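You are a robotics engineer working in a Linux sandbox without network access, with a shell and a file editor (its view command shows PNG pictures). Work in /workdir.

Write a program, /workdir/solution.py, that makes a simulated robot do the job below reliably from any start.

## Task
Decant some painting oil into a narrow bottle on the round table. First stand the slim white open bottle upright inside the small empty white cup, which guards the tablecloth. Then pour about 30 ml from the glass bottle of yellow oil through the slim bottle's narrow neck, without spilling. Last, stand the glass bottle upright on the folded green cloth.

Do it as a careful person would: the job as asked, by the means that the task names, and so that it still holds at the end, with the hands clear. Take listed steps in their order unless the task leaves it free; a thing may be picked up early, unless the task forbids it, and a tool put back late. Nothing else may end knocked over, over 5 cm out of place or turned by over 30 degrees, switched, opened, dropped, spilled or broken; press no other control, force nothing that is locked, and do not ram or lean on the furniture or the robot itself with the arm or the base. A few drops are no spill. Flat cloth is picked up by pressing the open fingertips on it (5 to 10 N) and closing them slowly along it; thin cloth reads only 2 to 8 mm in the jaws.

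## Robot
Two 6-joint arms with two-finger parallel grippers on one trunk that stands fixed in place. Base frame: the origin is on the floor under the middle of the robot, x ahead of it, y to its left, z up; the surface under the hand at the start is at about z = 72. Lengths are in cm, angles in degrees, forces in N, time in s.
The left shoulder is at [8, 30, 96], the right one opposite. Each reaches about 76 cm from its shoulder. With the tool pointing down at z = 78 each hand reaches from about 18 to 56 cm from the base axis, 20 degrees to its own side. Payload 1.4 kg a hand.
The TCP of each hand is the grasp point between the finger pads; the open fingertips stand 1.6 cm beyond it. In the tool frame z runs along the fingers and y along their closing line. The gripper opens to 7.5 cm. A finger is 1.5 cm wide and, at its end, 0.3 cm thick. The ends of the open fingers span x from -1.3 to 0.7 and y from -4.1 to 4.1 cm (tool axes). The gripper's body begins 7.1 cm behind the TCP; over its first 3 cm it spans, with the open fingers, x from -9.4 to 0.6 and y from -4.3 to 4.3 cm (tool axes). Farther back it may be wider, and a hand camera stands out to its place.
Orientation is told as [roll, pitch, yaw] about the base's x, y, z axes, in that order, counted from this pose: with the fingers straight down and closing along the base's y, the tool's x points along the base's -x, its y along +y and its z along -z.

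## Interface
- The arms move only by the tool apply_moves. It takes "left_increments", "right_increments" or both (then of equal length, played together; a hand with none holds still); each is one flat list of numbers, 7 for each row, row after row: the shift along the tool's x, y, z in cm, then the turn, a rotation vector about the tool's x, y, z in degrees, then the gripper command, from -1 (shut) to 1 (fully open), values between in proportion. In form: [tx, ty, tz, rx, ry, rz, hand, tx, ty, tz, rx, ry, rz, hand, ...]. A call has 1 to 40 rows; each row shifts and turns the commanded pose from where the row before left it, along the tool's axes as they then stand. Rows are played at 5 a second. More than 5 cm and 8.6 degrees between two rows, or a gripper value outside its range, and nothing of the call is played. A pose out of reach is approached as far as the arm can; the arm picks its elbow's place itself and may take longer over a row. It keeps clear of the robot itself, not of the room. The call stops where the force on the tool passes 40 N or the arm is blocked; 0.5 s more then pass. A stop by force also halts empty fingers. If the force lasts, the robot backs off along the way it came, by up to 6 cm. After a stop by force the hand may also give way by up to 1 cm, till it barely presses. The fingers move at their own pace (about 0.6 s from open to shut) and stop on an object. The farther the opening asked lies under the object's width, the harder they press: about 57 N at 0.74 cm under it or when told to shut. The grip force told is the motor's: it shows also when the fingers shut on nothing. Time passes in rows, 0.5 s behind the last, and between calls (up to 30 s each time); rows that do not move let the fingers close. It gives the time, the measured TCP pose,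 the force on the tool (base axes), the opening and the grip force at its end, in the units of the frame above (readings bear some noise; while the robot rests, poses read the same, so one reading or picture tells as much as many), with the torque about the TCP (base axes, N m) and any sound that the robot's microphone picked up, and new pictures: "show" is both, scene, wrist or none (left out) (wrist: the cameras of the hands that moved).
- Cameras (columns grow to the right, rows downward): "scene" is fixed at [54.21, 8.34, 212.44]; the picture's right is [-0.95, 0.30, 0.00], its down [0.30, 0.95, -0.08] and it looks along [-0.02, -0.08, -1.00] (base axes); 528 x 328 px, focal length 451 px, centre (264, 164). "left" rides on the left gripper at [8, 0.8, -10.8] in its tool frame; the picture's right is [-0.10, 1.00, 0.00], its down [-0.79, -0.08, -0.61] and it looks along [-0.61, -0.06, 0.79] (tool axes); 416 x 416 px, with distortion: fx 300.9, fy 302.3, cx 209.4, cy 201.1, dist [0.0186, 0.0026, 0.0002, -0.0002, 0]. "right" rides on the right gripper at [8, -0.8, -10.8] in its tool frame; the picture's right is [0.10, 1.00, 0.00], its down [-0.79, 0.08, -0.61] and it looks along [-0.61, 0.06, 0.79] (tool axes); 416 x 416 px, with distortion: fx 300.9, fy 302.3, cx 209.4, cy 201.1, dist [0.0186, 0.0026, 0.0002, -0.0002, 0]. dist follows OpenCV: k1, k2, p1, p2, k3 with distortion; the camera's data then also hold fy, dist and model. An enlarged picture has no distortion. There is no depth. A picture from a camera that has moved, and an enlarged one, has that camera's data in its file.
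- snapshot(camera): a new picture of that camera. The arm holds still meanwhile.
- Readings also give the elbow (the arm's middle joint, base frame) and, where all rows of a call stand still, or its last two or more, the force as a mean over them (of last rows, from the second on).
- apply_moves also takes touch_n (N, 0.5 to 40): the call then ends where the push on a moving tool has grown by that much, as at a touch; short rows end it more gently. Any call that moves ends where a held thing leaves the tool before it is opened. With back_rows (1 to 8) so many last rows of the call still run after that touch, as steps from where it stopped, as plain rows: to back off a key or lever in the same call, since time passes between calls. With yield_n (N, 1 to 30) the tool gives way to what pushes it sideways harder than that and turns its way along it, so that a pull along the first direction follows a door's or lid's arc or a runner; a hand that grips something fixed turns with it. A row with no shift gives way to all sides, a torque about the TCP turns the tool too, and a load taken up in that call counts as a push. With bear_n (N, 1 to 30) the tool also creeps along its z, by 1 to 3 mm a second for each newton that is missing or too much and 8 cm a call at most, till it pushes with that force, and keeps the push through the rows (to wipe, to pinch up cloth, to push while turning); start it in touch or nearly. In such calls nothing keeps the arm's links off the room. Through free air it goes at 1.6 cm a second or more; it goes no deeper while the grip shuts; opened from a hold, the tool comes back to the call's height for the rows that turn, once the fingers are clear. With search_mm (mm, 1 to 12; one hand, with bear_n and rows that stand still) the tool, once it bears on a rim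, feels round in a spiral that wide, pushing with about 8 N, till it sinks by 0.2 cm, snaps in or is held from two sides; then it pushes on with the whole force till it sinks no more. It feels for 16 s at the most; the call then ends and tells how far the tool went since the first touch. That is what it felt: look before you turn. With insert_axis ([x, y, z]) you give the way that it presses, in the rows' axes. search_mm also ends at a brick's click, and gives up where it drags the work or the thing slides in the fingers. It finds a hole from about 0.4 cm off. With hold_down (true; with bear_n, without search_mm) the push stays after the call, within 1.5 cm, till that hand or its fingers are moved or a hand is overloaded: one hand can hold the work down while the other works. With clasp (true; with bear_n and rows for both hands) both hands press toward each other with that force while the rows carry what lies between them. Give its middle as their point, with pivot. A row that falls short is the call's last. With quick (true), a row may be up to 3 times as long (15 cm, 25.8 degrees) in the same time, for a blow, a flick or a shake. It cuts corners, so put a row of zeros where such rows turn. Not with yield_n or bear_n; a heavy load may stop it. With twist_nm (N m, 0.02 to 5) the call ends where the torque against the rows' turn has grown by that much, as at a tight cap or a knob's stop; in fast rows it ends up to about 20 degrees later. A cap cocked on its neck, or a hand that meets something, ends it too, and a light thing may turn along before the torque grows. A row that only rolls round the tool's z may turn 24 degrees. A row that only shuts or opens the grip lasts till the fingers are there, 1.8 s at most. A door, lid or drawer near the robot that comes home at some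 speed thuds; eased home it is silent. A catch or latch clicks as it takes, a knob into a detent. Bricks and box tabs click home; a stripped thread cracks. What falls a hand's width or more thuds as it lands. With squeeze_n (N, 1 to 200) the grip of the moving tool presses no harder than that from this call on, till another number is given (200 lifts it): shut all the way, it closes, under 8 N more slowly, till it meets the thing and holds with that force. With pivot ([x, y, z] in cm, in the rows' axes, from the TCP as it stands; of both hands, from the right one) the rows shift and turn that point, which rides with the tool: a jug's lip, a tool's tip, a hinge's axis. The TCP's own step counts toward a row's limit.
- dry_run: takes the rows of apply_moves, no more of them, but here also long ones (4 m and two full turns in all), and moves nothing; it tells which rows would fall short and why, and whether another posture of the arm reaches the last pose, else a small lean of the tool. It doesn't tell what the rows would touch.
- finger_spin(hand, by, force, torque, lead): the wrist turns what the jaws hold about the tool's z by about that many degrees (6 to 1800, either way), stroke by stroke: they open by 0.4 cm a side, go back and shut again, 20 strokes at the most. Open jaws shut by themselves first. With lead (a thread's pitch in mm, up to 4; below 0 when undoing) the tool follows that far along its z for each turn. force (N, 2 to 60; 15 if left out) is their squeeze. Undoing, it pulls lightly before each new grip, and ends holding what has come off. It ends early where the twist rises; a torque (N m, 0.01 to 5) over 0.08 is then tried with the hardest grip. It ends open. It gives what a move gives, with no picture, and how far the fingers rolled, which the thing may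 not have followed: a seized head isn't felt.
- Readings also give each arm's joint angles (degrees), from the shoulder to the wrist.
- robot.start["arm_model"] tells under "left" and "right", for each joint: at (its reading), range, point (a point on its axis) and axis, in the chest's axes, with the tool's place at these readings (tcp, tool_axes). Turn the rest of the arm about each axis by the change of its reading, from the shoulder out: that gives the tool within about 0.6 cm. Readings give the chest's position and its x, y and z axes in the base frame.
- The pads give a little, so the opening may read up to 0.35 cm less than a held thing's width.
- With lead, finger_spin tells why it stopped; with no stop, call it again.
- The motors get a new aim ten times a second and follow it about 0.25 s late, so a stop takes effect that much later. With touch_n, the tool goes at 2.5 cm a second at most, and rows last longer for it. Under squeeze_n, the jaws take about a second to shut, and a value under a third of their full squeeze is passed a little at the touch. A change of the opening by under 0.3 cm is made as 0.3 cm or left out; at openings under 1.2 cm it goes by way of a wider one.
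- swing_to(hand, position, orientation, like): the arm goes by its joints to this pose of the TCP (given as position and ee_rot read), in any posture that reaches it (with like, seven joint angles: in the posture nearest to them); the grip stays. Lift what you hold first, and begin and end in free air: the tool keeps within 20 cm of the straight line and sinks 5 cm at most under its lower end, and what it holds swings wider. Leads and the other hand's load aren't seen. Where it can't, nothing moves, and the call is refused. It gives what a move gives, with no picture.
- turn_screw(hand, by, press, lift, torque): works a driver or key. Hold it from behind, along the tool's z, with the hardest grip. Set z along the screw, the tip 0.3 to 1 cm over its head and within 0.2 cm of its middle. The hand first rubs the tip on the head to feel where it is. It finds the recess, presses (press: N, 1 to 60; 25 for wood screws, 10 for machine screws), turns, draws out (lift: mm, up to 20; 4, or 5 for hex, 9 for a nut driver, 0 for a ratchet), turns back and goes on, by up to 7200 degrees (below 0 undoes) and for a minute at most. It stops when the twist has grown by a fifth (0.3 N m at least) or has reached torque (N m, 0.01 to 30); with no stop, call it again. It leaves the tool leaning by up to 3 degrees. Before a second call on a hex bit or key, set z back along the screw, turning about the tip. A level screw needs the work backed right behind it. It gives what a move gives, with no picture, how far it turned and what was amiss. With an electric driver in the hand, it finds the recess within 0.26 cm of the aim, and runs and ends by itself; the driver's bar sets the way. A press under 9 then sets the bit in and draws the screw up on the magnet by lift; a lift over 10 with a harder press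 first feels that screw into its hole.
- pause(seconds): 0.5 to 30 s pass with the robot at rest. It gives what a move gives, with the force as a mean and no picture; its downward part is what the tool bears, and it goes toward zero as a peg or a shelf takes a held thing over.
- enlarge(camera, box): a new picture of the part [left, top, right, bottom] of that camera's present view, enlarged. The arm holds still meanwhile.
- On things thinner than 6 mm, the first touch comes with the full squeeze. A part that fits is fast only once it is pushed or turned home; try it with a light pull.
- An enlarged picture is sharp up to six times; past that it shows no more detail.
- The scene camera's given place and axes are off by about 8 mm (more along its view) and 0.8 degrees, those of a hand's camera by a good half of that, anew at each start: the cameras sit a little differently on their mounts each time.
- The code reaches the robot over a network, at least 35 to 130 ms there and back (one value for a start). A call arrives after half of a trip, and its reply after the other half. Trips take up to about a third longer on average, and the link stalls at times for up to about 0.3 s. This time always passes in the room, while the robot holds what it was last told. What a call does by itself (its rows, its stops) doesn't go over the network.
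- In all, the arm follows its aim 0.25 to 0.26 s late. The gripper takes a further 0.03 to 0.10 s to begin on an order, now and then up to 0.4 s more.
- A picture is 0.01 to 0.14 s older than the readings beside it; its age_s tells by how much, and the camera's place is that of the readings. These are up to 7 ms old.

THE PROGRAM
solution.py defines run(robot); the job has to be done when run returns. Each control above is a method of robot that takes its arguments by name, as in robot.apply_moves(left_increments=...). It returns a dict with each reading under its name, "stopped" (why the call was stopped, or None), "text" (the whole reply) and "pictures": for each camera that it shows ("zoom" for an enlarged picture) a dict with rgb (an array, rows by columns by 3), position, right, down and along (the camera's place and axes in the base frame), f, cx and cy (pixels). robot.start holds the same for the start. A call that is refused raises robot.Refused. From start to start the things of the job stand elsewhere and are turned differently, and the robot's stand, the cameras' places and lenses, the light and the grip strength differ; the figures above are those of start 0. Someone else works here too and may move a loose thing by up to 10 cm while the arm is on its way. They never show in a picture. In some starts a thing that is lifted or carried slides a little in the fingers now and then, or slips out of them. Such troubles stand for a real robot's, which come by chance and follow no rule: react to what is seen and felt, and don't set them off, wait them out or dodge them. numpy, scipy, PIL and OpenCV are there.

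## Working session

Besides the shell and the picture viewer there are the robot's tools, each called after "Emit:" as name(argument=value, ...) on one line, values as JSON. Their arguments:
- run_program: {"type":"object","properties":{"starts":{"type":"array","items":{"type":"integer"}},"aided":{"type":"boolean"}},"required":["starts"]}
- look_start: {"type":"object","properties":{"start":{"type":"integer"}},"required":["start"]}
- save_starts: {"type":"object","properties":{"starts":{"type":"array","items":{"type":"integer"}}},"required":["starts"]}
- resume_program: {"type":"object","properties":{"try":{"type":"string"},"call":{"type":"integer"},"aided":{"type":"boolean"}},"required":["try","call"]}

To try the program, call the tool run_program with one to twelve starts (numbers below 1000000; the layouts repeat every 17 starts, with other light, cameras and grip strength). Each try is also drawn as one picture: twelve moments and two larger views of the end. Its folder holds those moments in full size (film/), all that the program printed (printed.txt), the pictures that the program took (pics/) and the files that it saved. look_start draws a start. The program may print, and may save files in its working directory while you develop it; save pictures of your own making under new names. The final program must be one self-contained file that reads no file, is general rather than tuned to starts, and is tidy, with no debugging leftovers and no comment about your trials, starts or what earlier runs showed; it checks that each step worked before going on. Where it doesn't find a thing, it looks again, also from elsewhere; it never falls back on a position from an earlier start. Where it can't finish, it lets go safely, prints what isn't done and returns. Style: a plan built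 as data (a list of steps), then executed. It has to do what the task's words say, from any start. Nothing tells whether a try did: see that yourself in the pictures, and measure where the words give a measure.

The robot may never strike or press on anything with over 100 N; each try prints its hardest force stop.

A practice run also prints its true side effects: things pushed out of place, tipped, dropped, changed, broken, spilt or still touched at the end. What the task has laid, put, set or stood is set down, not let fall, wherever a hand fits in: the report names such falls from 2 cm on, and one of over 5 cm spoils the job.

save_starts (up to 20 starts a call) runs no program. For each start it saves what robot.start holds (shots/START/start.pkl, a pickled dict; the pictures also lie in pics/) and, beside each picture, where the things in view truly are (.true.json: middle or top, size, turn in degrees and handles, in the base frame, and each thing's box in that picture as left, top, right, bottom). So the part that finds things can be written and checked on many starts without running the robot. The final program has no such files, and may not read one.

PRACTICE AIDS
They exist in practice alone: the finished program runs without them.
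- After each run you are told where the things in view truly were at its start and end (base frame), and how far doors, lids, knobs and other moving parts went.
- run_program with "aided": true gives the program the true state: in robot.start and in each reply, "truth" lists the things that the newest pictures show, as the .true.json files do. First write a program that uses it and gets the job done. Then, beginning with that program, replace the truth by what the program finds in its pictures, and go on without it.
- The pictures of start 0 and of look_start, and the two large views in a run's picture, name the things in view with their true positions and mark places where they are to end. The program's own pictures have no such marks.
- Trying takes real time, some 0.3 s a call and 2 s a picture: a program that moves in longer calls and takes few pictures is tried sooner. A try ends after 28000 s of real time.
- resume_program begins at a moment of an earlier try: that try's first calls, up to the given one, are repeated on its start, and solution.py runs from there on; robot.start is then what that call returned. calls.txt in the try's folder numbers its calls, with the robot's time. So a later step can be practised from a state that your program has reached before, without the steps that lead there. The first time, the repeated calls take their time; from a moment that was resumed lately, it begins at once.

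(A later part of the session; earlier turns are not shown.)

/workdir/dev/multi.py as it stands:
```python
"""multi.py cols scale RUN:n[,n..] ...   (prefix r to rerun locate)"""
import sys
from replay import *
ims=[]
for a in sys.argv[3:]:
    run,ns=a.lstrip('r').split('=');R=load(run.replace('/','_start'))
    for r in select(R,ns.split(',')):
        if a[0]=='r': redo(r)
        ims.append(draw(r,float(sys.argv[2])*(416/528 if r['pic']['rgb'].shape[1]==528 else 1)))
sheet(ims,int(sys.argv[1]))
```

Emit:
run_program(starts=[135,132,131,125], aided=true)

```text
start 135: the program ran to its end; ended at 257 s after 96 calls; force stops 0; side effects: none; picture: runs/036_start135/film.png
truly, at the start (base frame, cm): empty varnish bottle middle [60.2, 6.1, 79.5], turned 34.0 degrees; mixing cup top [64.5, 14.3, 72.4], turned 139.0 degrees; linseed oil bottle middle [49.0, 3.5, 79.1], turned -112.0 degrees; folded cleaning cloth middle [54.6, -16.7, 73.0], turned -169.0 degrees; water tub middle [53.9, -44.8, 78.2], turned -153.0 degrees; white bottle cap middle [37.5, -2.1, 73.1], turned -135.0 degrees; mixing cup middle [64.5, 14.3, 75.5], turned 139.0 degrees; paint tube middle [68.8, -34.4, 72.7], turned 130.0 degrees; paint tube middle [70.3, -36.1, 72.7], turned 130.0 degrees; tube cap middle [72.4, -31.4, 73.1], turned 130.0 degrees; paint tube middle [71.9, -37.9, 72.7], turned 130.0 degrees; tube cap middle [73.9, -33.1, 73.1], turned 130.0 degrees; narrow white paintbrush middle [76.3, 25.2, 79.2], turned -157.0 degrees; paint tube middle [73.2, -39.8, 72.7], turned 130.0 degrees; tube cap middle [75.5, -34.9, 73.1], turned 130.0 degrees; red brush pot middle [77.3, 26.7, 77.0], turned -135.0 degrees
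truly, at the end (base frame, cm): empty varnish bottle middle [62.2, 12.5, 79.9], turned 40.0 degrees; mixing cup top [62.1, 12.6, 72.4], turned 143.0 degrees; linseed oil bottle middle [49.3, 3.9, 79.1], turned -106.0 degrees; folded cleaning cloth middle [54.6, -16.7, 73.0], turned -169.0 degrees; water tub middle [53.9, -44.8, 78.2], turned -153.0 degrees; white bottle cap middle [37.5, -2.1, 73.1], turned -135.0 degrees; mixing cup middle [62.1, 12.6, 75.5], turned 143.0 degrees
setback: the slim bottle's neck is not where it was expected
setback: the right hand cannot get into place to pour
setback: the right hand cannot get into place to pour
setback: the right hand cannot get into place to pour
setback: the right hand cannot get into place to pour
not done: pour 30 ml into the slim bottle; stand the oil bottle on the cloth; take the hands clear

start 132: the program ran to its end; ended at 218 s after 143 calls; force stops 0; side effects: none; picture: runs/036_start132/film.png
truly, at the start (base frame, cm): empty varnish bottle middle [65.4, 3.7, 79.5], turned -28.0 degrees; mixing cup top [52.2, 2.7, 72.4], turned 118.0 degrees; linseed oil bottle middle [60.2, -3.8, 79.1], turned -122.0 degrees; folded cleaning cloth middle [47.4, -21.5, 73.0], turned 27.0 degrees; water tub middle [57.4, -48.4, 78.2], turned -153.0 degrees; white bottle cap middle [41.0, -5.7, 73.1], turned -135.0 degrees; mixing cup middle [52.2, 2.7, 75.5], turned 118.0 degrees; paint tube middle [72.3, -37.9, 72.7], turned 130.0 degrees; paint tube middle [73.9, -39.7, 72.7], turned 130.0 degrees; paint tube middle [75.4, -41.4, 72.7], turned 130.0 degrees; narrow white paintbrush middle [79.8, 21.7, 79.2], turned -157.0 degrees; paint tube middle [76.8, -43.4, 72.7], turned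 130.0 degrees; red brush pot middle [80.9, 23.2, 77.0], turned -135.0 degrees; wide orange flat paintbrush middle [83.1, 28.8, 83.9], turned -107.0 degrees; paint tube middle [78.5, -45.0, 72.7], turned 130.0 degrees; wide white paintbrush middle [82.8, 21.8, 79.3], turned -138.0 degrees
truly, at the end (base frame, cm): empty varnish bottle middle [52.4, 2.7, 79.9], turned 1.0 degrees; mixing cup top [52.2, 2.7, 72.4], turned 118.0 degrees; linseed oil bottle middle [47.6, -20.8, 81.2], turned -137.0 degrees; folded cleaning cloth middle [47.4, -21.5, 73.0], turned 27.0 degrees; water tub middle [57.4, -48.4, 78.2], turned -153.0 degrees; white bottle cap middle [41.0, -5.7, 73.1], turned -135.0 degrees; mixing cup middle [52.2, 2.7, 75.5], turned 118.0 degrees
truly, parts that move: charcoal box tray slides from 0 (shut) to 82 (open) mm: 0 at the start, 0 to 0 on the way, 0 at the end
done, with about 30 ml poured

start 131: the program ran to its end; ended at 281 s after 175 calls; force stops 0; side effects: none; picture: runs/036_start131/film.png
truly, at the start (base frame, cm): empty varnish bottle middle [51.2, 6.1, 79.5], turned -133.0 degrees; mixing cup top [55.3, 13.2, 72.4], turned 107.0 degrees; linseed oil bottle middle [41.9, 1.3, 79.1], turned -84.0 degrees; folded cleaning cloth middle [48.6, -15.7, 73.0], turned 100.0 degrees; water tub middle [46.8, -44.8, 78.2], turned -153.0 degrees; mixing cup middle [55.3, 13.2, 75.5], turned 107.0 degrees; paint tube middle [61.7, -34.4, 72.7], turned 130.0 degrees; paint tube middle [63.3, -36.1, 72.7], turned 130.0 degrees; tube cap middle [65.3, -31.4, 73.1], turned 130.0 degrees; paint tube middle [64.8, -37.9, 72.7], turned 130.0 degrees; narrow white paintbrush middle [69.2, 25.2, 79.2], turned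 -157.0 degrees; tube cap middle [66.9, -33.1, 73.1], turned 130.0 degrees; paint tube middle [66.2, -39.8, 72.7], turned 130.0 degrees; tube cap middle [68.4, -34.9, 73.1], turned 130.0 degrees; red brush pot middle [70.3, 26.7, 77.0], turned -135.0 degrees; white bottle cap middle [30.4, -2.1, 73.1], turned -135.0 degrees
truly, at the end (base frame, cm): empty varnish bottle middle [55.6, 13.4, 79.9], turned -103.0 degrees; mixing cup top [55.3, 13.2, 72.4], turned 107.0 degrees; linseed oil bottle middle [49.7, -13.0, 81.2], turned -100.0 degrees; folded cleaning cloth middle [48.6, -15.7, 73.0], turned 100.0 degrees; water tub middle [46.8, -44.8, 78.2], turned -153.0 degrees; mixing cup middle [55.3, 13.2, 75.5], turned 107.0 degrees; white bottle cap middle [30.4, -2.1, 73.1], turned -135.0 degrees; paint tube middle [61.7, -34.4, 72.7], turned 130.0 degrees; paint tube middle [63.3, -36.1, 72.7], turned 130.0 degrees; tube cap middle [65.3, -31.4, 73.1], turned 130.0 degrees; paint tube middle [64.8, -37.9, 72.7], turned 130.0 degrees; narrow white paintbrush middle [69.2, 25.2, 79.2], turned -157.0 degrees; tube cap middle [66.9, -33.1, 73.1], turned 130.0 degrees; paint tube middle [66.2, -39.8, 72.7], turned 130.0 degrees
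truly, parts that move: charcoal box tray slides from 0 (shut) to 82 (open) mm: 0 at the start, 0 to 0 on the way, 0 at the end
setback: the oil bottle slipped out
done, with about 31 ml poured

start 125: the program ran to its end; ended at 278 s after 167 calls; force stops 0; side effects: none; picture: runs/036_start125/film.png
truly, at the start (base frame, cm): empty varnish bottle middle [67.2, 12.4, 79.5], turned -19.0 degrees; mixing cup top [58.0, 6.6, 72.4], turned -45.0 degrees; linseed oil bottle middle [47.0, 4.5, 79.1], turned -176.0 degrees; folded cleaning cloth middle [57.9, -15.9, 73.0], turned -137.0 degrees; water tub middle [53.9, -44.8, 78.2], turned -153.0 degrees; white bottle cap middle [37.5, -2.1, 73.1], turned -135.0 degrees; mixing cup middle [58.0, 6.6, 75.5], turned -45.0 degrees; paint tube middle [68.8, -34.4, 72.7], turned 130.0 degrees; paint tube middle [70.3, -36.1, 72.7], turned 130.0 degrees; tube cap middle [72.4, -31.4, 73.1], turned 130.0 degrees; paint tube middle [71.9, -37.9, 72.7], turned 130.0 degrees; tube cap middle [73.9, -33.1, 73.1], turned 130.0 degrees; paint tube middle [73.2, -39.8, 72.7], turned 130.0 degrees; tube cap middle [75.5, -34.9, 73.1], turned 130.0 degrees; red brush pot middle [77.3, 26.7, 77.0], turned -135.0 degrees; paint tube middle [75.0, -41.4, 72.7], turned 130.0 degrees
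truly, at the end (base frame, cm): empty varnish bottle middle [59.6, 6.7, 79.9], turned -27.0 degrees; mixing cup top [58.8, 6.8, 72.4], turned -44.0 degrees; linseed oil bottle middle [58.4, -14.2, 81.2], turned 157.0 degrees; folded cleaning cloth middle [57.9, -15.9, 73.0], turned -137.0 degrees; water tub middle [53.9, -44.8, 78.2], turned -153.0 degrees; white bottle cap middle [37.5, -2.1, 73.1], turned -135.0 degrees
truly, parts that move: charcoal box tray slides from 0 (shut) to 82 (open) mm: 0 at the start, 0 to 0 on the way, 0 at the end
setback: the oil bottle slipped out
done, with about 29 ml poured
```

```bash
cd /workdir/dev; python brief.py 036; grep -n '' ../runs/036_start135/trace.txt | sed -n '1,400p' | grep -v ' GAP ' | tail -75 | cut -c1-250
```

```text
===== 036_start125 167 t278 165 10 52 grips 2.88@10.3 5.63@7.3 5.61@7.2
   19 t52 MOVED mixing cup [58.   6.6 75.5] -> [58.8  6.8 75.5] tilt 0
   20 t52 SLID slim bottle [ 0.07  0.09 -0.  ] 5.27
   28 t64 MOVED empty varnish bottle [58.6  7.  80. ] -> [59.6  6.7 79.9] tilt 0
   44 t101    TEXT stopped in row 7 (right hand): the held thing left the tool; the commanded pose is now the measured one
   44 t101 ## setback: the oil bottle slipped out
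   64 t150 SLID oil bottle [-0.1  -0.07  0.33] 0.01
   153 t250 CLOTH changed 1 green 194 true [ -0.2  -1.5 -15.1]
   154 t250 SLID oil bottle [-0.17  0.01  0.41] 0.05
   162 t262 CLOTH changed 1 green 168 true [-0.3 -1.2 -8.3]
   163 t264 MOVED linseed oil bottle [ 58.2 -14.7  81.3] -> [ 58.4 -14.2  81.2] tilt 0
   q FINGERS 0.99@0/0.94 SLIM 0.83@6/0.51 CUP 0.87@31/0.82 RIM 0.93@20/0.93 NECK 0.69@108/0.46 OIL 0.79@35/0.44 COLLAR 0.91@120/0.62 BAND 0.87@136/0.76
   rest j4 max 3.8 norm max 4.2 mean 3.1
   V 51:208 56:209 62:209 66:209 68:209 68:207 72:207 74:205 75:204 75:202 76:203 77:194 77:190 77:188 78:185 78:185 78:181 78:182 79:180 79:179 79:178 69:181 72:180 73:180 74:177 maxhead 0.42
   gap [-0.37  0.06  1.48] min [-0.47 -0.03  1.24] max [-0.28  0.15  1.62] true-own [ 0.08  0.06  0.11 -0.76] first [ 0.36 -0.48  4.38]
===== 036_start131 175 t281 175 5 52 grips 2.92@10.3 5.70@7.1 5.65@7.2
   45 t102    TEXT stopped in row 7 (right hand): the held thing left the tool; the commanded pose is now the measured one
   45 t102 ## setback: the oil bottle slipped out
   101 t198 SLID oil bottle [-0.33  0.02 -0.05] 0.08
   122 t212 SLID oil bottle [ 0.02 -0.02 -0.54] 0.04
   125 t214 SLID oil bottle [ 0.02 -0.04  0.48] 0.04
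   161 t254 CLOTH changed 0 green 179 true [ -0.8  -1.3 -13.9]
   162 t254 SLID oil bottle [-0.25  0.09  1.42] 3.10
   170 t265 CLOTH changed 0 green 174 true [-0.8 -1.4 -8.5]
   171 t267 MOVED linseed oil bottle [ 49.4 -14.3  81.5] -> [ 49.7 -13.   81.2] tilt 0
   q FINGERS 0.97@0/0.97 SLIM 0.78@10/0.55 CUP 0.86@32/0.81 RIM 1.00@20/1.00 NECK 0.79@95/0.07 OIL 0.84@40/0.38 COLLAR 0.68@162/0.27 BAND 0.83@138/0.59
   rest j4 max 4.4 norm max 4.6 mean 3.5
   V 51:159 56:159 62:157 67:157 72:158 75:159 76:158 77:159 80:157 81:155 82:154 82:156 82:152 83:151 84:146 84:142 85:138 85:135 85:132 84:132 85:130 85:130 85:129 75:127 78:128 80:127 81:128 maxhead 0.59
   gap [-0.44 -0.28  1.52] min [-0.65 -0.47  1.18] max [-0.17  0.05  1.89] true-own [-0.01 -0.3   0.15 -1.02] first [-0.13  0.06  4.07]
===== 036_start132 143 t218 170 5 52 grips 2.92@10.1 5.64@6.7
   49 t108 SLID oil bottle [-0.1   0.34  0.02] 0.01
   130 t192 CLOTH changed 1 green 167 true [  0.1  -0.7 -15.1]
   138 t202 CLOTH changed 0 green 156 true [ 0.  -0.7 -8.2]
   q FINGERS 0.97@0/0.94 SLIM 0.88@10/0.30 CUP 0.85@35/0.74 RIM 0.92@20/0.85 NECK 0.86@35/0.07 OIL 0.85@41/0.37 COLLAR 0.81@107/0.53 BAND 0.93@108/0.78
   rest j4 max 4.0 norm max 4.2 mean 3.4
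   V 51:168 56:165 62:165 67:168 71:170 74:168 75:168 76:169 78:170 80:166 81:164 82:159 82:155 83:151 83:145 83:144 83:144 84:142 84:139 74:139 76:138 78:138 80:138 maxhead 0.49
   gap [-0.36 -0.    1.46] min [-0.48 -0.16  1.29] max [-0.24  0.08  1.63] true-own [0.06 0.02 0.1  0.49] first [-0.88  0.2   4.06]
===== 036_start135 96 t257 150 10 64 grips 2.92@10.4 5.71@7.3
   22 t58 MOVED mixing cup [64.5 14.3 75.5] -> [62.2 12.6 75.5] tilt 0
   63 t143 ## setback: the slim bottle's neck is not where it was expected
   71 t178 ## setback: the right hand cannot get into place to pour
   75 t188 ## setback: the right hand cannot get into place to pour
   79 t200 ## setback: the right hand cannot get into place to pour
   83 t210 ## setback: the right hand cannot get into place to pour
   96 t257 ## not done: pour 30 ml into the slim bottle; stand the oil bottle on the cloth; take the hands clear
   q FINGERS 0.99@0/0.97 SLIM 0.78@10/0.46 CUP 0.83@78/0.75 RIM 0.94@20/1.00 NECK 0.29@61/0.08 OIL 0.77@46/0.40 COLLAR 0.95@63/0.75
   rest j4 max 4.1 norm max 4.4 mean 3.0
68:48 t108   see OIL sc 0.45 q 0.97 (0.97 0.97) d [0.14 0.19 0.02] lean [-0.  0.  0.] true-place [ 0.11  0.03 -1.17]
69:49 t109 r 1 at [48.9  3.5 80.4] err [-0.   -0.01  0.18] dq [-0.  -0.1 -0.2  0.4  0.2 -0.3] sl 13 op 7.51
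70:50 t111 GRIP 5.71 [ 0.02 -0.01  7.28] bend [ 2.9  -3.25  0.03]
72:51 t114 r 9 at [48.7  3.5 87.1] err [-0.2   0.02 -0.14] dq [ 0.1 -0.1  0.4  0.2 -0.1  0.2] sl 13 op 5.71 T [48.8  3.6 85.8] 1
73:52 t114   inhand true-own [-0.07  0.13 -1.3 ] tilt 1 own 1
74:52 t114   see COLLAR sc 0.75 q 0.98 (0.98 0.98) d [ 0.06 -0.04 -0.  ] lean [-0.  0.  0.] 
75:52 t114 ## pour 30 ml into the slim bottle
76:53 t114 watch 0.57 0.50 cup [62.3 12. ]e[-0.2  0.6] gree [ 54.4 -17. ]e[0.2 0.3]
77:54 t122 l 26 at [59.4 25.9 86.7] err [0.01 0.16 0.1 ] dq [ 0.1 -0.6  0.8 -0.7  0.3 -0.4] sl 12 op 7.51
78:55 t122   see CUP sc 0.77 q 0.86 (0.50 0.86 0.86 0.86 0.48) d [-0.23  1.07 -0.11] lean [ 3.8 -2.4 -0. ] true-place [ 0.03 -0.43 -0.54]
79:56 t124 l 5 at [59.  26.6 86.2] err [-0.1  -0.21 -0.35] dq [-0.1  0.2  0.6 -0.5 -0.3 -0. ] sl 15 op 7.51
80:57 t124   see CUP sc 0.77 q 0.85 (0.85 0.85 0.85 0.85 0.47) d [-0.02  0.02  0.33] lean [ 1.1 -0.2  0. ] true-place [ 0.05 -0.45 -0.87]
81:57 t124 STANCE 150 10 64 watch [-5.38 26.56 -1.28]
84:60 t139 r 53 at [67.7  9.5 90.4] err [-0.25  0.03 -0.85] dq [ 0.1  0.3  0.5  0.4 -0.1  0.2] sl 12 op 5.71 T [67.9  9.6 89.3] 64
85:61 t139   inhand true-own [-0.24 -0.84 -0.51] tilt 64 own 63
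86:61 t139   see COLLAR sc 0.82 q 0.95 (0.95 0.95) d [ 0.1  -0.03  0.05] lean [0. 0. 0.] 
87:61 t139   see NECK sc 0.08 q 0.29 (0.19 0.27 0.25 0.25 0.29) d [ 2.49 -1.07  0.98] lean [-0.4  0.6 -0. ] 
89:62 t143 r 3 at [67.8  9.4 89.6] err [-0.12 -0.04 -0.29] dq [ 0.  -0.1  0.3  0.5 -0.1  0.1] sl 12 op 5.71 T [68.2  9.3 88.6] 64
90:63 t143   inhand true-own [-0.2  -0.81 -0.72] tilt 64 own 64
91:63 t143   see COLLAR sc 0.77 q 0.95 (0.95 0.95) d [ 0.17 -0.2   0.07] lean [0. 0. 0.] 
92:63 t143   see NECK sc 0.16 q 0.30 (0.13 0.25 0.30) d [ 1.24 -1.05  1.15] lean [-0.1 -0.  -0. ] 
93:63 t143 ## setback: the slim bottle's neck is not where it was expected
94:63 t143 ## free the hands after a setback
95:64 t148 l 9 at [58.6 34.4 92.7] err [ 1.35  0.43 -0.49] dq [ 0.   0.6  0.1 -3.8  0.1  0.3] sl 1 op 7.51
96:65 t155 l 29 at [30.8 32.9 99.3] err [-0.24 -0.11  0.3 ] dq [-0.2 -0.3 -0.4  0.9 -0.1 -0. ] sl 11 op 7.51
100:68 t173 r 68 at [ 37.  -21.   91.6] err [ 0.17 -0.18  0.14] dq [-0.2 -0.2 -0.4  0.2 -0.3 -0.5] sl 16 op 5.64 T [ 37.1 -21.1  90.6] 2
101:68 t173 ## see that it stands upright
102:69 t178 l 16 at [49.4 16.4 89.4] err [0.13 0.14 0.06] dq [ 0.2  0.4 -0.8  0.8  0.  -0.1] sl 35 op 7.51
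103:70 t178   see CUP sc 0.76 q 0.87 (0.88 0.87 0.87 0.87) d [-0.33 -0.74 -0.  ] lean [-3.1 -1.8 -0. ] true-place [ 0.38  0.29 -0.87]
104:70 t178   see NECK sc 0.77 q 0.91 (0.92 0.91 0.76) d [-0.42  0.08  0.14] lean [-0.6 -0.3 -0. ] 
105:70 t178 ## pour 30 ml into the slim bottle
106:71 t178 watch 0.58 0.88 cup [61.7 12.3]e[0.4 0.3] gree [ 53.8 -16.7]e[ 0.8 -0. ]
107:71 t178 ## setback: the right hand cannot get into place to pour
108:71 t178 ## free the hands after a setback
109:72 t184 l 16 at [30.6 32.9 99.1] err [-0.37 -0.1   0.13] dq [-0.1 -0.4  0.2  0.7 -0.2  0.2] sl 11 op 7.51
110:72 t184 ## see that it stands upright
111:73 t188 l 16 at [49.2 15.7 89.5] err [0.27 0.02 0.08] dq [ 0.1  0.3 -0.5 -0.   0.  -0. ] sl 35 op 7.51
112:74 t188   see CUP sc 0.77 q 0.87 (0.87 0.87 0.87 0.86 0.87) d [-0.02 -0.11  0.02] lean [-2.9 -1.6 -0. ] true-place [ 0.41  0.4  -0.88]
113:74 t188   see NECK sc 0.77 q 0.87 (0.87 0.87 0.86 0.87) d [-0.43  0.07  0.16] lean [-0.8 -0.3 -0. ] 
114:74 t188 ## pour 30 ml into the slim bottle
115:75 t188 watch 0.59 0.88 cup [61.7 12.2]e[0.4 0.4] gree [ 53.8 -16.8]e[0.8 0.1]
116:75 t188 ## setback: the right hand cannot get into place to pour
117:75 t188 ## free the hands after a setback
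118:76 t194 l 16 at [30.9 32.9 99. ] err [-0.14 -0.15  0.01] dq [-0.1 -0.3  0.3  0.  -0.3  0.1] sl 11 op 7.51
119:76 t194 ## see that it stands upright
120:77 t200 l 16 at [49.2 15.8 89.4] err [0.22 0.2  0.06] dq [ 0.2 -0.1  0.1 -0.5  0.3 -0.1] sl 35 op 7.51
121:78 t200   see CUP sc 0.76 q 0.83 (0.83 0.83 0.83 0.83 0.83) d [-0.02 -0.02 -0.07] lean [-2.6 -1.8  0. ] true-place [ 0.43  0.42 -0.81]
122:78 t200   see NECK sc 0.76 q 0.85 (0.85 0.85 0.81 0.85) d [-0.39  0.01  0.19] lean [-1.  -0.1 -0. ] 
123:78 t200 ## pour 30 ml into the slim bottle
124:79 t200 watch 0.59 0.88 cup [61.7 12.2]e[0.4 0.4] gree [ 53.8 -16.8]e[0.8 0.1]
125:79 t200 ## setback: the right hand cannot get into place to pour
126:79 t200 ## free the hands after a setback
127:80 t206 l 16 at [30.8 32.8 99. ] err [-0.2  -0.23  0.  ] dq [-0.4 -0.   0.1  0.4 -0.1 -0.4] sl 11 op 7.51
128:80 t206 ## see that it stands upright
129:81 t210 l 16 at [49.1 15.6 89.3] err [0.18 0.04 0.01] dq [ 0.   0.3 -0.4  0.1  0.3  0. ] sl 35 op 7.51
130:82 t210   see CUP sc 0.76 q 0.84 (0.84 0.84 0.84 0.84 0.70) d [0.01 0.12 0.03] lean [-2.9 -1.8  0. ] true-place [ 0.42  0.3  -0.85]
131:82 t210   see NECK sc 0.77 q 0.91 (0.85 0.85 0.91 0.85) d [-0.52  0.08 -0.09] lean [-0.7 -0.2 -0. ] 
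132:82 t210 ## pour 30 ml into the slim bottle
133:83 t210 watch 0.59 0.88 cup [61.7 12.3]e[0.4 0.3] gree [ 53.8 -16.7]e[ 0.8 -0. ]
134:83 t210 ## setback: the right hand cannot get into place to pour
135:83 t210 ## free the hands after a setback
136:84 t216 l 16 at [31.  33.  99.1] err [0.01 0.02 0.12] dq [ 0.1  0.  -0.3  0.3 -0.2  0.3] sl 11 op 7.51
137:84 t216 ## see that it stands upright
138:85 t221 l 16 at [49.  15.7 89.5] err [0.05 0.09 0.13] dq [ 0.1 -0.2  0.1 -0.1  0.1 -0.2] sl 35 op 7.51
139:86 t221   see CUP sc 0.75 q 0.86 (0.86 0.86 0.86 0.86 0.86) d [0.02 0.11 0.01] lean [-3.1 -1.7  0. ] true-place [ 0.4   0.19 -0.85]
140:86 t221   see NECK sc 0.77 q 0.90 (0.90 0.90 0.89) d [-0.44  0.07  0.15] lean [-0.6 -0.3  0. ] 
141:87 t226 l 16 at [30.9 32.9 99. ] err [-0.07 -0.11  0.01] dq [-0.2 -0.2  0.2  0.  -0.  -0.3] sl 11 op 7.51
144:89 t239 r 50 at [48.7  3.5 86.5] err [ 0.01 -0.02 -0.18] dq [-0.   0.3 -0.2  0.1  0.   0. ] sl 13 op 5.64 T [48.9  3.5 85. ] 0
146:90 t242 r 8 at [48.9  3.6 80.8] err [ 0.16  0.12 -0.05] dq [ 0.1  0.2 -0.  -1.   0.   0. ] sl 13 op 5.61 T [49.   3.6 79.2] 2
148:91 t243 r 2 at [49.   3.6 80.8] err [0.29 0.11 0.33] dq [-0.  -0.3  0.3 -1.4  0.1  0.1] sl 13 op 5.61 T [49.2  3.6 79.3] 3
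150:92 t245 r 3 at [49.1  3.7 80.8] err [0.38 0.16 0.72] dq [-0.  -0.5 -0.5 -0.3  0.2 -0.2] sl 13 op 5.61 T [49.3  3.7 79.3] 3
151:93 t246 r 3 at [49.   3.6 80.7] err [ 0.27  0.05 -0.06] dq [-0.   0.2 -0.2 -0.9 -0.2 -0.2] sl 13 op 5.61 T [49.2  3.6 79.2] 2
152:95 t251 r 9 at [49.2  1.4 90.5] err [-0.02  0.03 -0.24] dq [ 0.1  0.2 -0.  -0.  -0.2  0.1] sl 17 op 7.51
153:96 t257 r 24 at [ 31.2 -33.1  99.2] err [ 0.22 -0.08  0.16] dq [-0.3 -0.  -0.4 -0.1  0.3  0. ] sl 7 op 7.51
154:96 t257 ## not done: pour 30 ml into the slim bottle; stand the oil bottle on the cloth; take the hands clear
```

```bash
cd /workdir/dev; python multi.py 3 1.3 036/135=52,55,57,61,63,70; grep -v ' GAP ' ../runs/036_start125/trace.txt | sed -n '22,95p' | cut -c1-230
```

```text
13 t33 ## stand the slim bottle in the cup
14 t40 l 26 at [52.7 17.7 85.5] err [-0.07 -0.09 -0.18] dq [-0.1 -0.1  0.6 -0.6 -0.1 -0. ] sl 28 op 2.88 T [51.3 18.3 81.3] 22
15 t40 watch 0.68 0.77 0.86 oil  [46.8  4.6]e[ 0.2 -0.1] cup [57.8  6.6]e[ 0.2 -0. ] gree [ 57.8 -15.4]e[ 0.1 -0.5]
16 t40   inhand true-own [-0.42 -0.24 -1.7 ] tilt 22 own 24
16 t40   see CUP sc 0.99 q 0.99 (0.99 0.99) d [0.62 0.55 0.12] lean [ 1.5 -0.1  0. ] true-place [-0.4  -0.56 -0.12]
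17 t40   inhand true-own [-0.39 -0.35 -1.69] tilt 22 own 24
17 t40   flanks q 1.00 foot [ 0.14 -0.08 -0.01] d [ 0.04 -0.09 -0.01]
18 t49 l 30 at [58.5  7.2 92.4] err [-0.01  0.06  0.09] dq [ 0.1 -0.  -0.3  0.5 -0.  -0.1] sl 27 op 2.88 T [59.3  7.4 87.6] 7
19 t52 MOVED mixing cup [58.   6.6 75.5] -> [58.8  6.8 75.5] tilt 0
19 t52 l 10 at [58.6  7.2 86.9] err [ 0.11 -0.03  0.09] dq [ 0.   0.1 -0.2 -0.1 -0.1  0.1] sl 30 op 2.88 T [59.4  7.3 82.1] 7
20 t52   inhand true-own [-0.73 -0.52 -2.01] tilt 7 own 0
20 t52 SLID slim bottle [ 0.07  0.09 -0.  ] 5.27
20 t52   flanks q 0.93 foot [-1.02 -0.08  0.04] d [-0.07 -0.09  0.  ]
20 t52   see RIM sc 0.93 q 0.93 (0.14 0.93) d [ 0.04 -0.68  0.66] lean [-0.3  0.1  0. ] true-place [ 0.36  0.32 -0.78]
21 t54 l 3 at [57.6  6.9 86.5] err [ 0.02  0.1  -0.32] dq [ 0.1  0.4 -0.1 -0.  -0.   0. ] sl 32 op 2.88 T [58.4  7.2 81.7] 7
22 t54   inhand true-own [-0.22 -0.55 -2.03] tilt 7 own 5
22 t54   flanks q 0.78 foot [-0.09  0.06  0.  ] d [0.01 0.04 0.  ]
22 t54   see RIM sc 1.00 q 1.00 (1.00 1.00) d [-0.09 -0.09  0.  ] lean [-0.3  0.2 -0. ] true-place [ 0.45  0.41 -0.78]
23 t56 l 3 at [57.6  6.8 85. ] err [ 0.04 -0.07  0.05] dq [ 0.   0.1 -0.3  0.2 -0.2  0. ] sl 32 op 2.88 T [58.5  7.  80.2] 7
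24 t57 l 2 at [57.7  6.8 84.8] err [ 0.08 -0.08  0.26] dq [-0.  -0.2 -0.  -0.2  0.  -0. ] sl 33 op 2.88 T [58.6  7.  80. ] 8
25 t59 l 2 at [57.8  6.7 84.8] err [ 0.19 -0.12  0.64] dq [-0.1 -0.7  0.3 -0.7  0.2 -0. ] sl 33 op 2.88 T [58.7  7.  80. ] 8
26 t60 l 3 at [58.   6.6 84.8] err [ 0.43 -0.2   1.  ] dq [-0.  -0.7 -0.2 -0.7 -0.  -0. ] sl 33 op 2.88 T [59.   6.8 80. ] 9
27 t62 l 3 at [57.7  6.7 84.8] err [ 0.14 -0.12  0.06] dq [-0.1  0.   0.3 -1.   0.  -0. ] sl 32 op 2.88 T [58.6  7.  80. ] 8
28 t64 MOVED empty varnish bottle [58.6  7.  80. ] -> [59.6  6.7 79.9] tilt 0
29 t67 l 9 at [55.6  7.7 94.8] err [-0.05  0.03 -0.08] dq [ 0.  -0.2  0.5 -0.4  0.1 -0. ] sl 30 op 7.50
29 t67 ## see that it stands upright
30 t70 l 7 at [48.3 14.9 88.8] err [-0.1  -0.03  0.03] dq [-0.  -0.1  0.1  0.1 -0.1 -0.3] sl 36 op 7.50
31 t70   see CUP sc 0.82 q 0.87 (0.11 0.87 0.87 0.87 0.87) d [ 0.47  1.22 -0.34] lean [1.2 0.5 0. ] true-place [-0.02 -0.8  -0.44]
31 t70   see NECK sc 0.62 q 0.78 (0.78 0.78 0.72 0.78 0.78) d [ 0.32  0.27 -0.12] lean [-0.1  0.2  0. ] 
31 t70 ## pick up the oil bottle
32 t75 l 16 at [31.  33.  99.2] err [ 0.05 -0.02  0.23] dq [-0.2 -0.3 -0.3  0.1  0.2 -0.1] sl 13 op 7.50
33 t80 r 19 at [37.1 -2.5 91.8] err [ 0.   -0.19 -0.17] dq [-0.3  0.1  0.2  0.   0.2  0. ] sl 37 op 7.50
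34 t80 watch 0.70 0.56 0.86 oil  [47.8  5.6]e[-0.8 -1.1] cup [58.8  7.6]e[-0.  -0.8] gree [ 58.8 -14.4]e[-0.9 -1.5]
35 t80   see OIL sc 0.47 q 0.79 (0.55 0.79) d [-0.66 -1.51 -0.38] lean [ 0.1 -0.1 -0. ] true-place [-0.16  0.41  0.38]
36 t90 r 24 at [48.6 -3.  85.3] err [-0.08  0.2  -0.07] dq [ 0.3  0.1 -0.2  0.  -0.3  0. ] sl 23 op 7.50
37 t90   see OIL sc 0.47 q 0.85 (0.85 0.85) d [0.06 0.29 0.38] lean [-0.5  1.7  0. ] true-place [-0.22  0.12  0.01]
38 t93 r 5 at [48.2  0.8 82.6] err [ 0.07 -0.02  0.11] dq [-0.  -0.3  0.3 -0.5 -0.   0. ] sl 20 op 7.50
39 t93   see OIL sc 0.56 q 0.85 (0.85 0.85) d [-0.08  0.18  0.03] lean [-0.2  0.   0. ] true-place [-0.14 -0.06 -0.02]
40 t95 r 5 at [47.   4.6 79.2] err [-0.1  0.   0.1] dq [ 0.  -0.5  1.  -0.8  0.1  0.5] sl 14 op 7.50
41 t95   see OIL sc 0.48 q 0.97 (0.97 0.97) d [ 0.06  0.01 -0.02] lean [-0.  0.  0.] true-place [-0.2  -0.07 -0.01]
42 t96 r 1 at [47.3  4.6 79.4] err [0.11 0.08 0.24] dq [ 0.   0.  -0.8  0.7 -0.  -0.3] sl 14 op 7.50
43 t98 GRIP 5.63 [-0.06  0.02  7.33] bend [-1.19  0.45 -1.38]
44 t101    TEXT stopped in row 7 (right hand): the held thing left the tool; the commanded pose is now the measured one
44 t101 r 9 at [47.8  5.  86.1] err [0.55 0.48 0.  ] dq [ 0.1  0.5 -0.1 -3.   1.   0.7] sl 14 op 2.42
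44 t101 ## setback: the oil bottle slipped out
44 t101 ## free the hands after a setback
46 t106 r 9 at [48.2  2.8 96. ] err [-0.08 -0.   -0.11] dq [ 0.  -0.1  0.4 -0.4  0.  -0.8] sl 14 op 7.50
47 t111 r 24 at [ 31.1 -33.1  98.6] err [ 0.06 -0.07 -0.45] dq [-0.6  0.   0.9 -1.1  0.8 -0.6] sl 11 op 7.50
47 t111 ## find the things
48 t111 survey 0.69 oil  [47.7  4.6]e[0.1 0.1] cup [58.2  6.6]e[0.6 0.2] gree [ 58.2 -15.4]e[-0.3 -0.5]
48 t111 ## see that it stands upright
49 t118 l 17 at [46.9 13.4 88.4] err [0.01 0.2  0.05] dq [ 0.1 -0.2  0.2  0.   0.3 -0. ] sl 39 op 7.50
50 t118   see CUP sc 0.82 q 0.88 (0.88 0.88 0.88) d [ 0.41  1.05 -0.12] lean [ 0.5 -0.1  0. ] true-place [ 0.19 -0.82 -0.31]
50 t118   see NECK sc 0.55 q 0.82 (0.82 0.82 0.69) d [ 0.3   0.16 -0.07] lean [-0.2  0.4  0. ] 
50 t118 ## pick up the oil bottle
51 t123 l 17 at [31.1 32.9 99.2] err [ 0.13 -0.07  0.16] dq [-0.1 -0.3 -0.1 -0.2 -0.1 -0. ] sl 13 op 7.50
52 t128 r 21 at [37.4 -2.3 91.7] err [ 0.03 -0.06 -0.26] dq [-0.   0.1  0.4 -0.5 -0.1 -0.2] sl 37 op 7.50
53 t128 watch 0.69 0.56 0.86 oil  [48.1  5.6]e[-0.3 -0.9] cup [58.6  7.6]e[ 0.2 -0.8] gree [ 58.6 -14.4]e[-0.7 -1.5]
54 t128   see OIL sc 0.48 q 0.83 (0.47 0.83) d [-0.8  -1.23 -0.27] lean [ 0.1 -0.5 -0. ] true-place [0.49 0.31 0.27]
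55 t138 r 24 at [49.  -2.4 85.6] err [0.09 0.44 0.12] dq [ 0.4  0.8 -1.7  1.   0.1 -0. ] sl 21 op 7.50
56 t138   see OIL sc 0.44 q 0.87 (0.87 0.87) d [0.72 0.29 0.3 ] lean [ 0.6  0.  -0. ] true-place [-0.23  0.02 -0.02]
57 t141 r 5 at [49.1  1.2 83. ] err [0.34 0.16 0.56] dq [ 0.   0.  -1.5  0.9 -0.  -0.1] sl 18 op 7.50
58 t141   see OIL sc 0.55 q 0.81 (0.81 0.81) d [0.   0.1  0.02] lean [-0.3  0.1 -0. ] true-place [-0.23 -0.08 -0.05]
59 t143 r 5 at [48.2  5.  79.3] err [0.2  0.17 0.13] dq [ 0.1 -0.1  0.  -0.9  0.1  0.5] sl 11 op 7.50
60 t143   see OIL sc 0.44 q 0.99 (0.99 0.99) d [-0.06  0.13 -0.07] lean [-0. -0. -0.] true-place [-0.17 -0.2   0.02]
61 t145 r 1 at [48.   4.9 79.1] err [0.07 0.02 0.03] dq [ 0.   0.  -0.1  0.1 -0.1  0.2] sl 11 op 7.50
62 t147 GRIP 5.61 [-0.02  0.05  7.15] bend [-1.44  0.6  -1.3 ]
63 t150 r 9 at [47.8  4.8 85.9] err [-0.12 -0.09 -0.2 ] dq [ 0.   0.   0.1  0.4 -0.4 -0.1] sl 11 op 5.61 T [47.7  4.6 85.5] 1
64 t150   inhand true-own [ 0.15 -0.14 -0.38] tilt 1 own 1
64 t150   see COLLAR sc 0.62 q 1.00 (1.00 1.00) d [ 0.09 -0.09 -0.33] lean [ 0.  0. -0.] 
64 t150 SLID oil bottle [-0.1  -0.07  0.33] 0.01
64 t150 ## pour 30 ml into the slim bottle
65 t150 watch 0.50 0.59 cup [58.5  6.9]e[ 0.3 -0.1] gree [ 58.5 -15.1]e[-0.6 -0.8]
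66 t155 l 17 at [54.  20.1 85.9] err [0.02 0.14 0.04] dq [ 0.1 -0.2  0.2 -0.1  0.2  0.2] sl 33 op 7.50
```

View /workdir/dev/m.png

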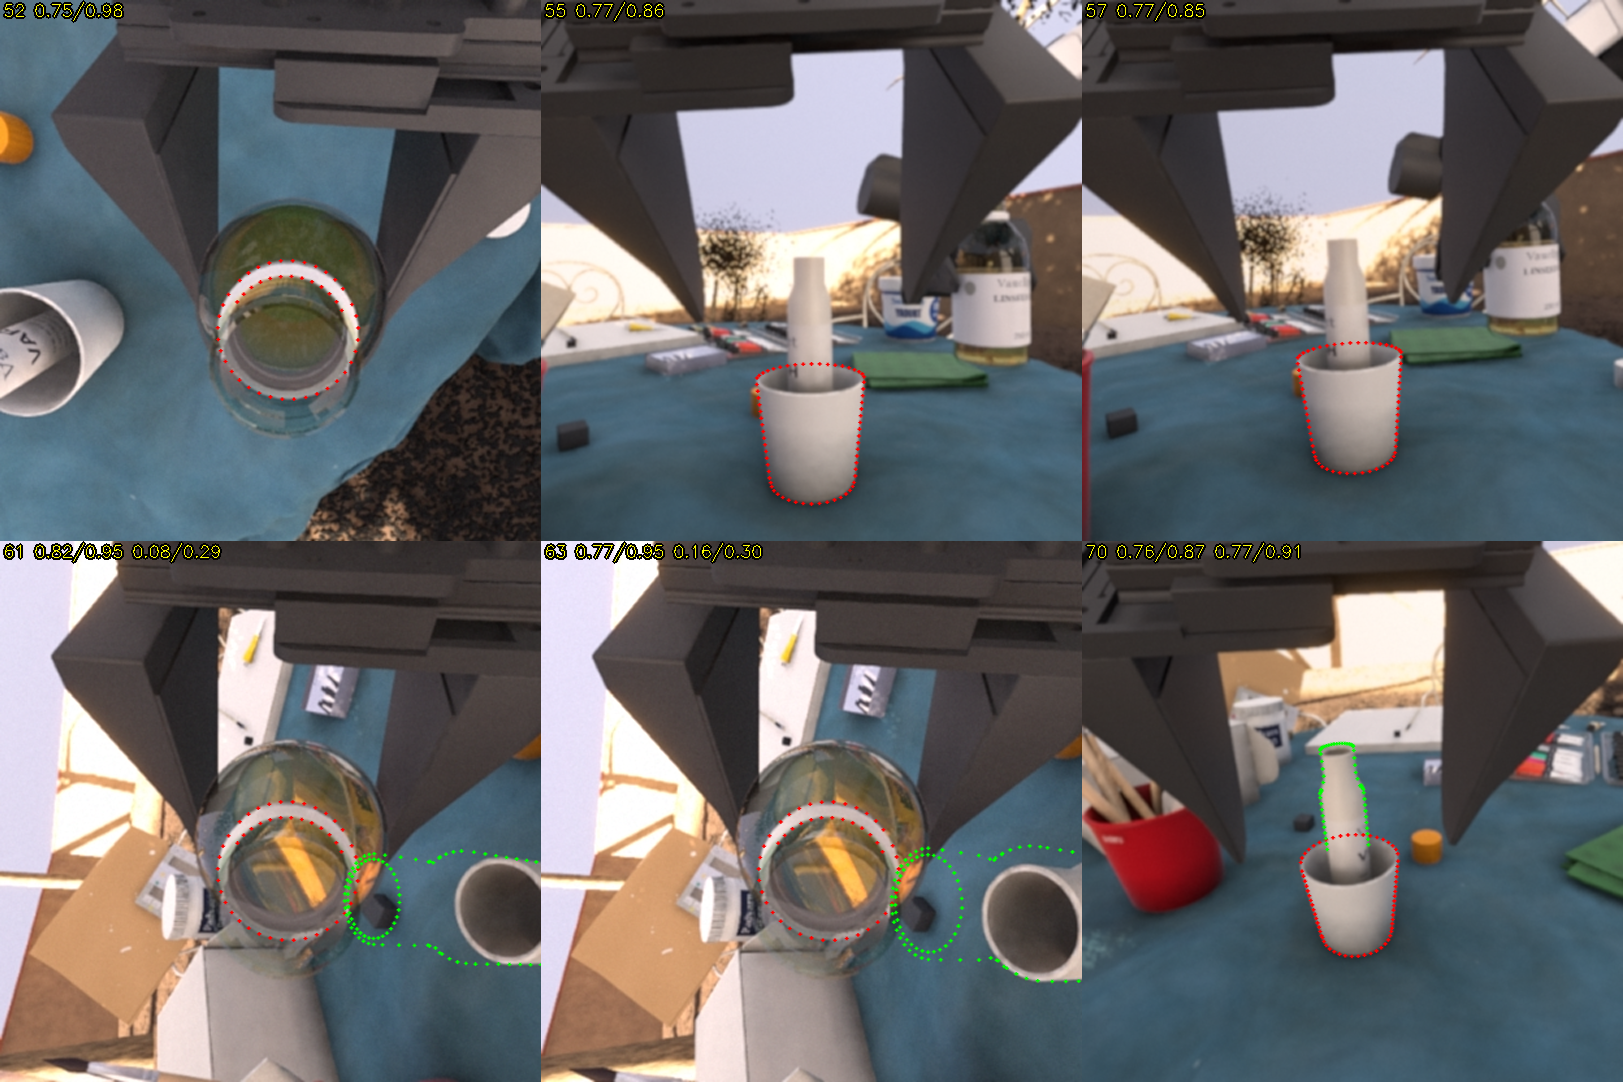

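```bash
cd /workdir/dev; cat t_replay.py multi.py replay.py draw.py | head -120; grep -l 'slipped out' ../runs/*/trace.txt ../runs/*/printed.txt | cut -d/ -f3 | sort -u; for f in ../runs/03[0-6]*/trace.txt; do echo $(echo $f | cut -d/ -f3) $(grep -m1 STANCE $f | cut -d' ' -f4-6) $(grep -A12 -m1 STANCE $f | grep -m1 'see NECK' | cut -c1-110); done
```

```text
"""t_replay.py GLOB THINGS: rerun the recorded locates; quality and shift against the record."""
import glob,sys
from show import *
np.set_printoptions(suppress=True,precision=2,linewidth=200)
S={}
for f in sorted(glob.glob('/workdir/runs/%s*/trace.pkl'%sys.argv[1])):
    for r in pickle.load(open(f,'rb')):
        for m in r['marks']:
            if m.get('thing') in sys.argv[2:]:
                v=View(r['pic'],Pose(*r['corr']));E=Pose(*m['expected']);th=getattr(prog,m['thing']);tag='%s/%d %s'%(f.split('/')[-2],r['n'],m['thing'])
                try: s=v.locate(th,E,m['pivot'],m['spread'],*m['axes'])
                except Trouble: print(tag,'FAIL was %.2f'%m['q']);continue
                d=s.seen.at(th.height)-Pose(*m['seen']).at(th.height);S.setdefault(m['thing'],[]).append([m['q'],s.quality,*d])
                if np.linalg.norm(d)>0.2 or s.quality<0.62: print(tag,'q %.2f was %.2f'%(s.quality,m['q']),d)
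for k,a in S.items(): print(k,len(a),'median',np.median(a,0),'min',np.min(a,0))
"""multi.py cols scale RUN:n[,n..] ...   (prefix r to rerun locate)"""
import sys
from replay import *
ims=[]
for a in sys.argv[3:]:
    run,ns=a.lstrip('r').split('=');R=load(run.replace('/','_start'))
    for r in select(R,ns.split(',')):
        if a[0]=='r': redo(r)
        ims.append(draw(r,float(sys.argv[2])*(416/528 if r['pic']['rgb'].shape[1]==528 else 1)))
sheet(ims,int(sys.argv[1]))
"""replay.py RUN [cols scale n | n:m[:step]]: rerun the recorded locate calls with the present code."""
import sys,time
from show import *
np.set_printoptions(suppress=True,linewidth=200,precision=2)
def select(R,args):
    sel=[]
    for a in args:
        if ':' in a:
            b=[int(x) for x in a.split(':')];sel+=[r for r in R if b[0]<=r['n']<=b[1]][::b[2] if len(b)>2 else 1]
        else: sel+=[r for r in R if r['n']==int(a)]
    return sel
def redo(r,quiet=False):
    v=View(r['pic'],Pose(*r['corr']))
    for m in r['marks']:
        if 'thing' not in m: continue
        t0=time.time();old=Pose(*m['seen']);E=Pose(*m['expected'])
        try: f=v.locate(getattr(prog,m['thing']),E,m['pivot'],m['spread'],*m['axes'])
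        except Trouble as e: print(r['n'],m['thing'],'FAIL','was q %.2f'%m['q']);continue
        if not quiet: print(r['n'],m['thing'],'q %.2f (was %.2f)'%(f.quality,m['q']),'d',f.place-E.p,'top moved',f.seen.at(12)-old.at(12),'%.2fs'%(time.time()-t0))
        m['seen']=(f.seen.p,f.seen.R);m['q']=f.quality
if __name__=='__main__':
    R=load(sys.argv[1]);sel=select(R,sys.argv[4:]) if len(sys.argv)>4 else R
    for r in sel: redo(r)
    if len(sys.argv)>4: sheet([draw(r,float(sys.argv[3])) for r in sel],int(sys.argv[2]))
from prog import *
from PIL import Image
from scipy.spatial.transform import Rotation as Rot
def tool_pose(r,h): return Pose(r[h+'_position'],Rot.from_euler('xyz',r[h+'_ee_rot'],degrees=True).as_matrix()@np.diag([-1.,1,-1]))
def overlay(pic,v,items,k=2,text=''):
    im=cv2.resize(np.ascontiguousarray(pic['rgb']),None,fx=k,fy=k,interpolation=cv2.INTER_CUBIC)
    for shape,pose,col in items:
        if isinstance(shape,np.ndarray): P=pose@shape
        else:
            P,N,L=(a[0] for a in shape.outline((pose.inverse()@v.eye)[None]));P=pose@P[L>0]
        for u in (v.project(P)+0.5)*k-0.5:
            if np.abs(u).max()<5000: cv2.circle(im,tuple(int(x) for x in np.round(u*4)),5,col,-1,cv2.LINE_AA,2)
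    if im.shape[0]==im.shape[1]: im=np.ascontiguousarray(im[::-1,::-1])
    cv2.putText(im,text,(3,16),0,0.55,(0,0,0),3);cv2.putText(im,text,(3,16),0,0.55,(255,255,0),1)
    return im
def sheet(ims,cols,out='/workdir/dev/m.png'):
    H=max(i.shape[0] for i in ims);ims=[np.pad(i,((0,H-i.shape[0]),(0,0),(0,0))) for i in ims]
    rows=[np.hstack(ims[i:i+cols]) for i in range(0,len(ims),cols)];W=max(r.shape[1] for r in rows)
    Image.fromarray(np.vstack([np.pad(r,((0,0),(0,W-r.shape[1]),(0,0))) for r in rows])).save(out)
036_start125
036_start131
032_start103 160 10 58 57 t122 see NECK sc 0.15 q 0.79 (0.17 0.79 0.78 0.78) d [-0.98 1.27 1.42] lean [ 0.3 -1.1 0. ]
032_start120 165 10 52 57 t126 see NECK sc 0.42 q 0.89 (0.13 0.89 0.89) d [-1.15 1.24 1.36] lean [2.5 0.1 0. ]
032_start121 175 5 52 76 t177 see NECK sc 0.55 q 0.91 (0.10 0.91 0.91) d [ 1.25 -0.69 -0.99] lean [-1.2 -1.2 -0. ]
034_start1 165 10 52 54 t120 see NECK sc 0.16 q 0.98 (0.10 0.98) d [-0.73 1.01 1.26] lean [ 2.4 -1.3 0. ]
034_start112 150 5 64 55 t129 see NECK sc 0.46 q 0.84 (0.41 0.84 0.84) d [ 1.64 -0.46 -1.62] lean [-2.2 0.1 -0. ]
034_start120 165 10 52 57 t126 see NECK sc 0.45 q 0.90 (0.14 0.90 0.90) d [-1.19 1.28 1.31] lean [ 2.5 -0.3 0. ]
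034_start137 160 15 52 54 t123 see NECK sc 0.19 q 0.95 (0.15 0.95) d [-0.94 1.34 1.3 ] lean [ 2.7 -1.2 0. ]
035_start112 155 10 64 61 t142 see NECK sc 0.35 q 0.89 (0.26 0.89 0.89) d [ 1.63 -0.52 -1.51] lean [-1.9 -0.4 -0. ]
035_start128 150 5 64 57 t133 see NECK sc 0.48 q 0.85 (0.85 0.85 0.85 0.85) d [ 0.6 -0.39 -0.65] lean [-0.7 -0.1 -0. ]
035_start135 150 10 64 107 t263 see NECK sc 0.24 q 0.90 (0.90 0.22 0.24 0.90 0.28) d [ 0.64 -0.47 -0.54] lean [0.3 0.1 0. ]
036_start125 165 10 52 74 t177 see NECK sc 0.46 q 0.98 (0.14 0.98) d [ 0.48 -0.66 -0.64] lean [-0.3 -1.7 -0. ]
036_start131 175 5 52 74 t174 see NECK sc 0.28 q 0.93 (0.93 0.93) d [ 0.38 0. -0.34] lean [ 1.1 -0.8 0. ]
036_start132 170 5 52 58 t129 see NECK sc 0.13 q 0.91 (0.94 0.91 0.91) d [-0.54 0.24 -0.15] lean [ 0.6 -0.3 0. ]
036_start135 150 10 64 61 t139 see NECK sc 0.08 q 0.29 (0.19 0.27 0.25 0.25 0.29) d [ 2.49 -1.07 0.98] lean [-0.4 0.6 -0. ]
```

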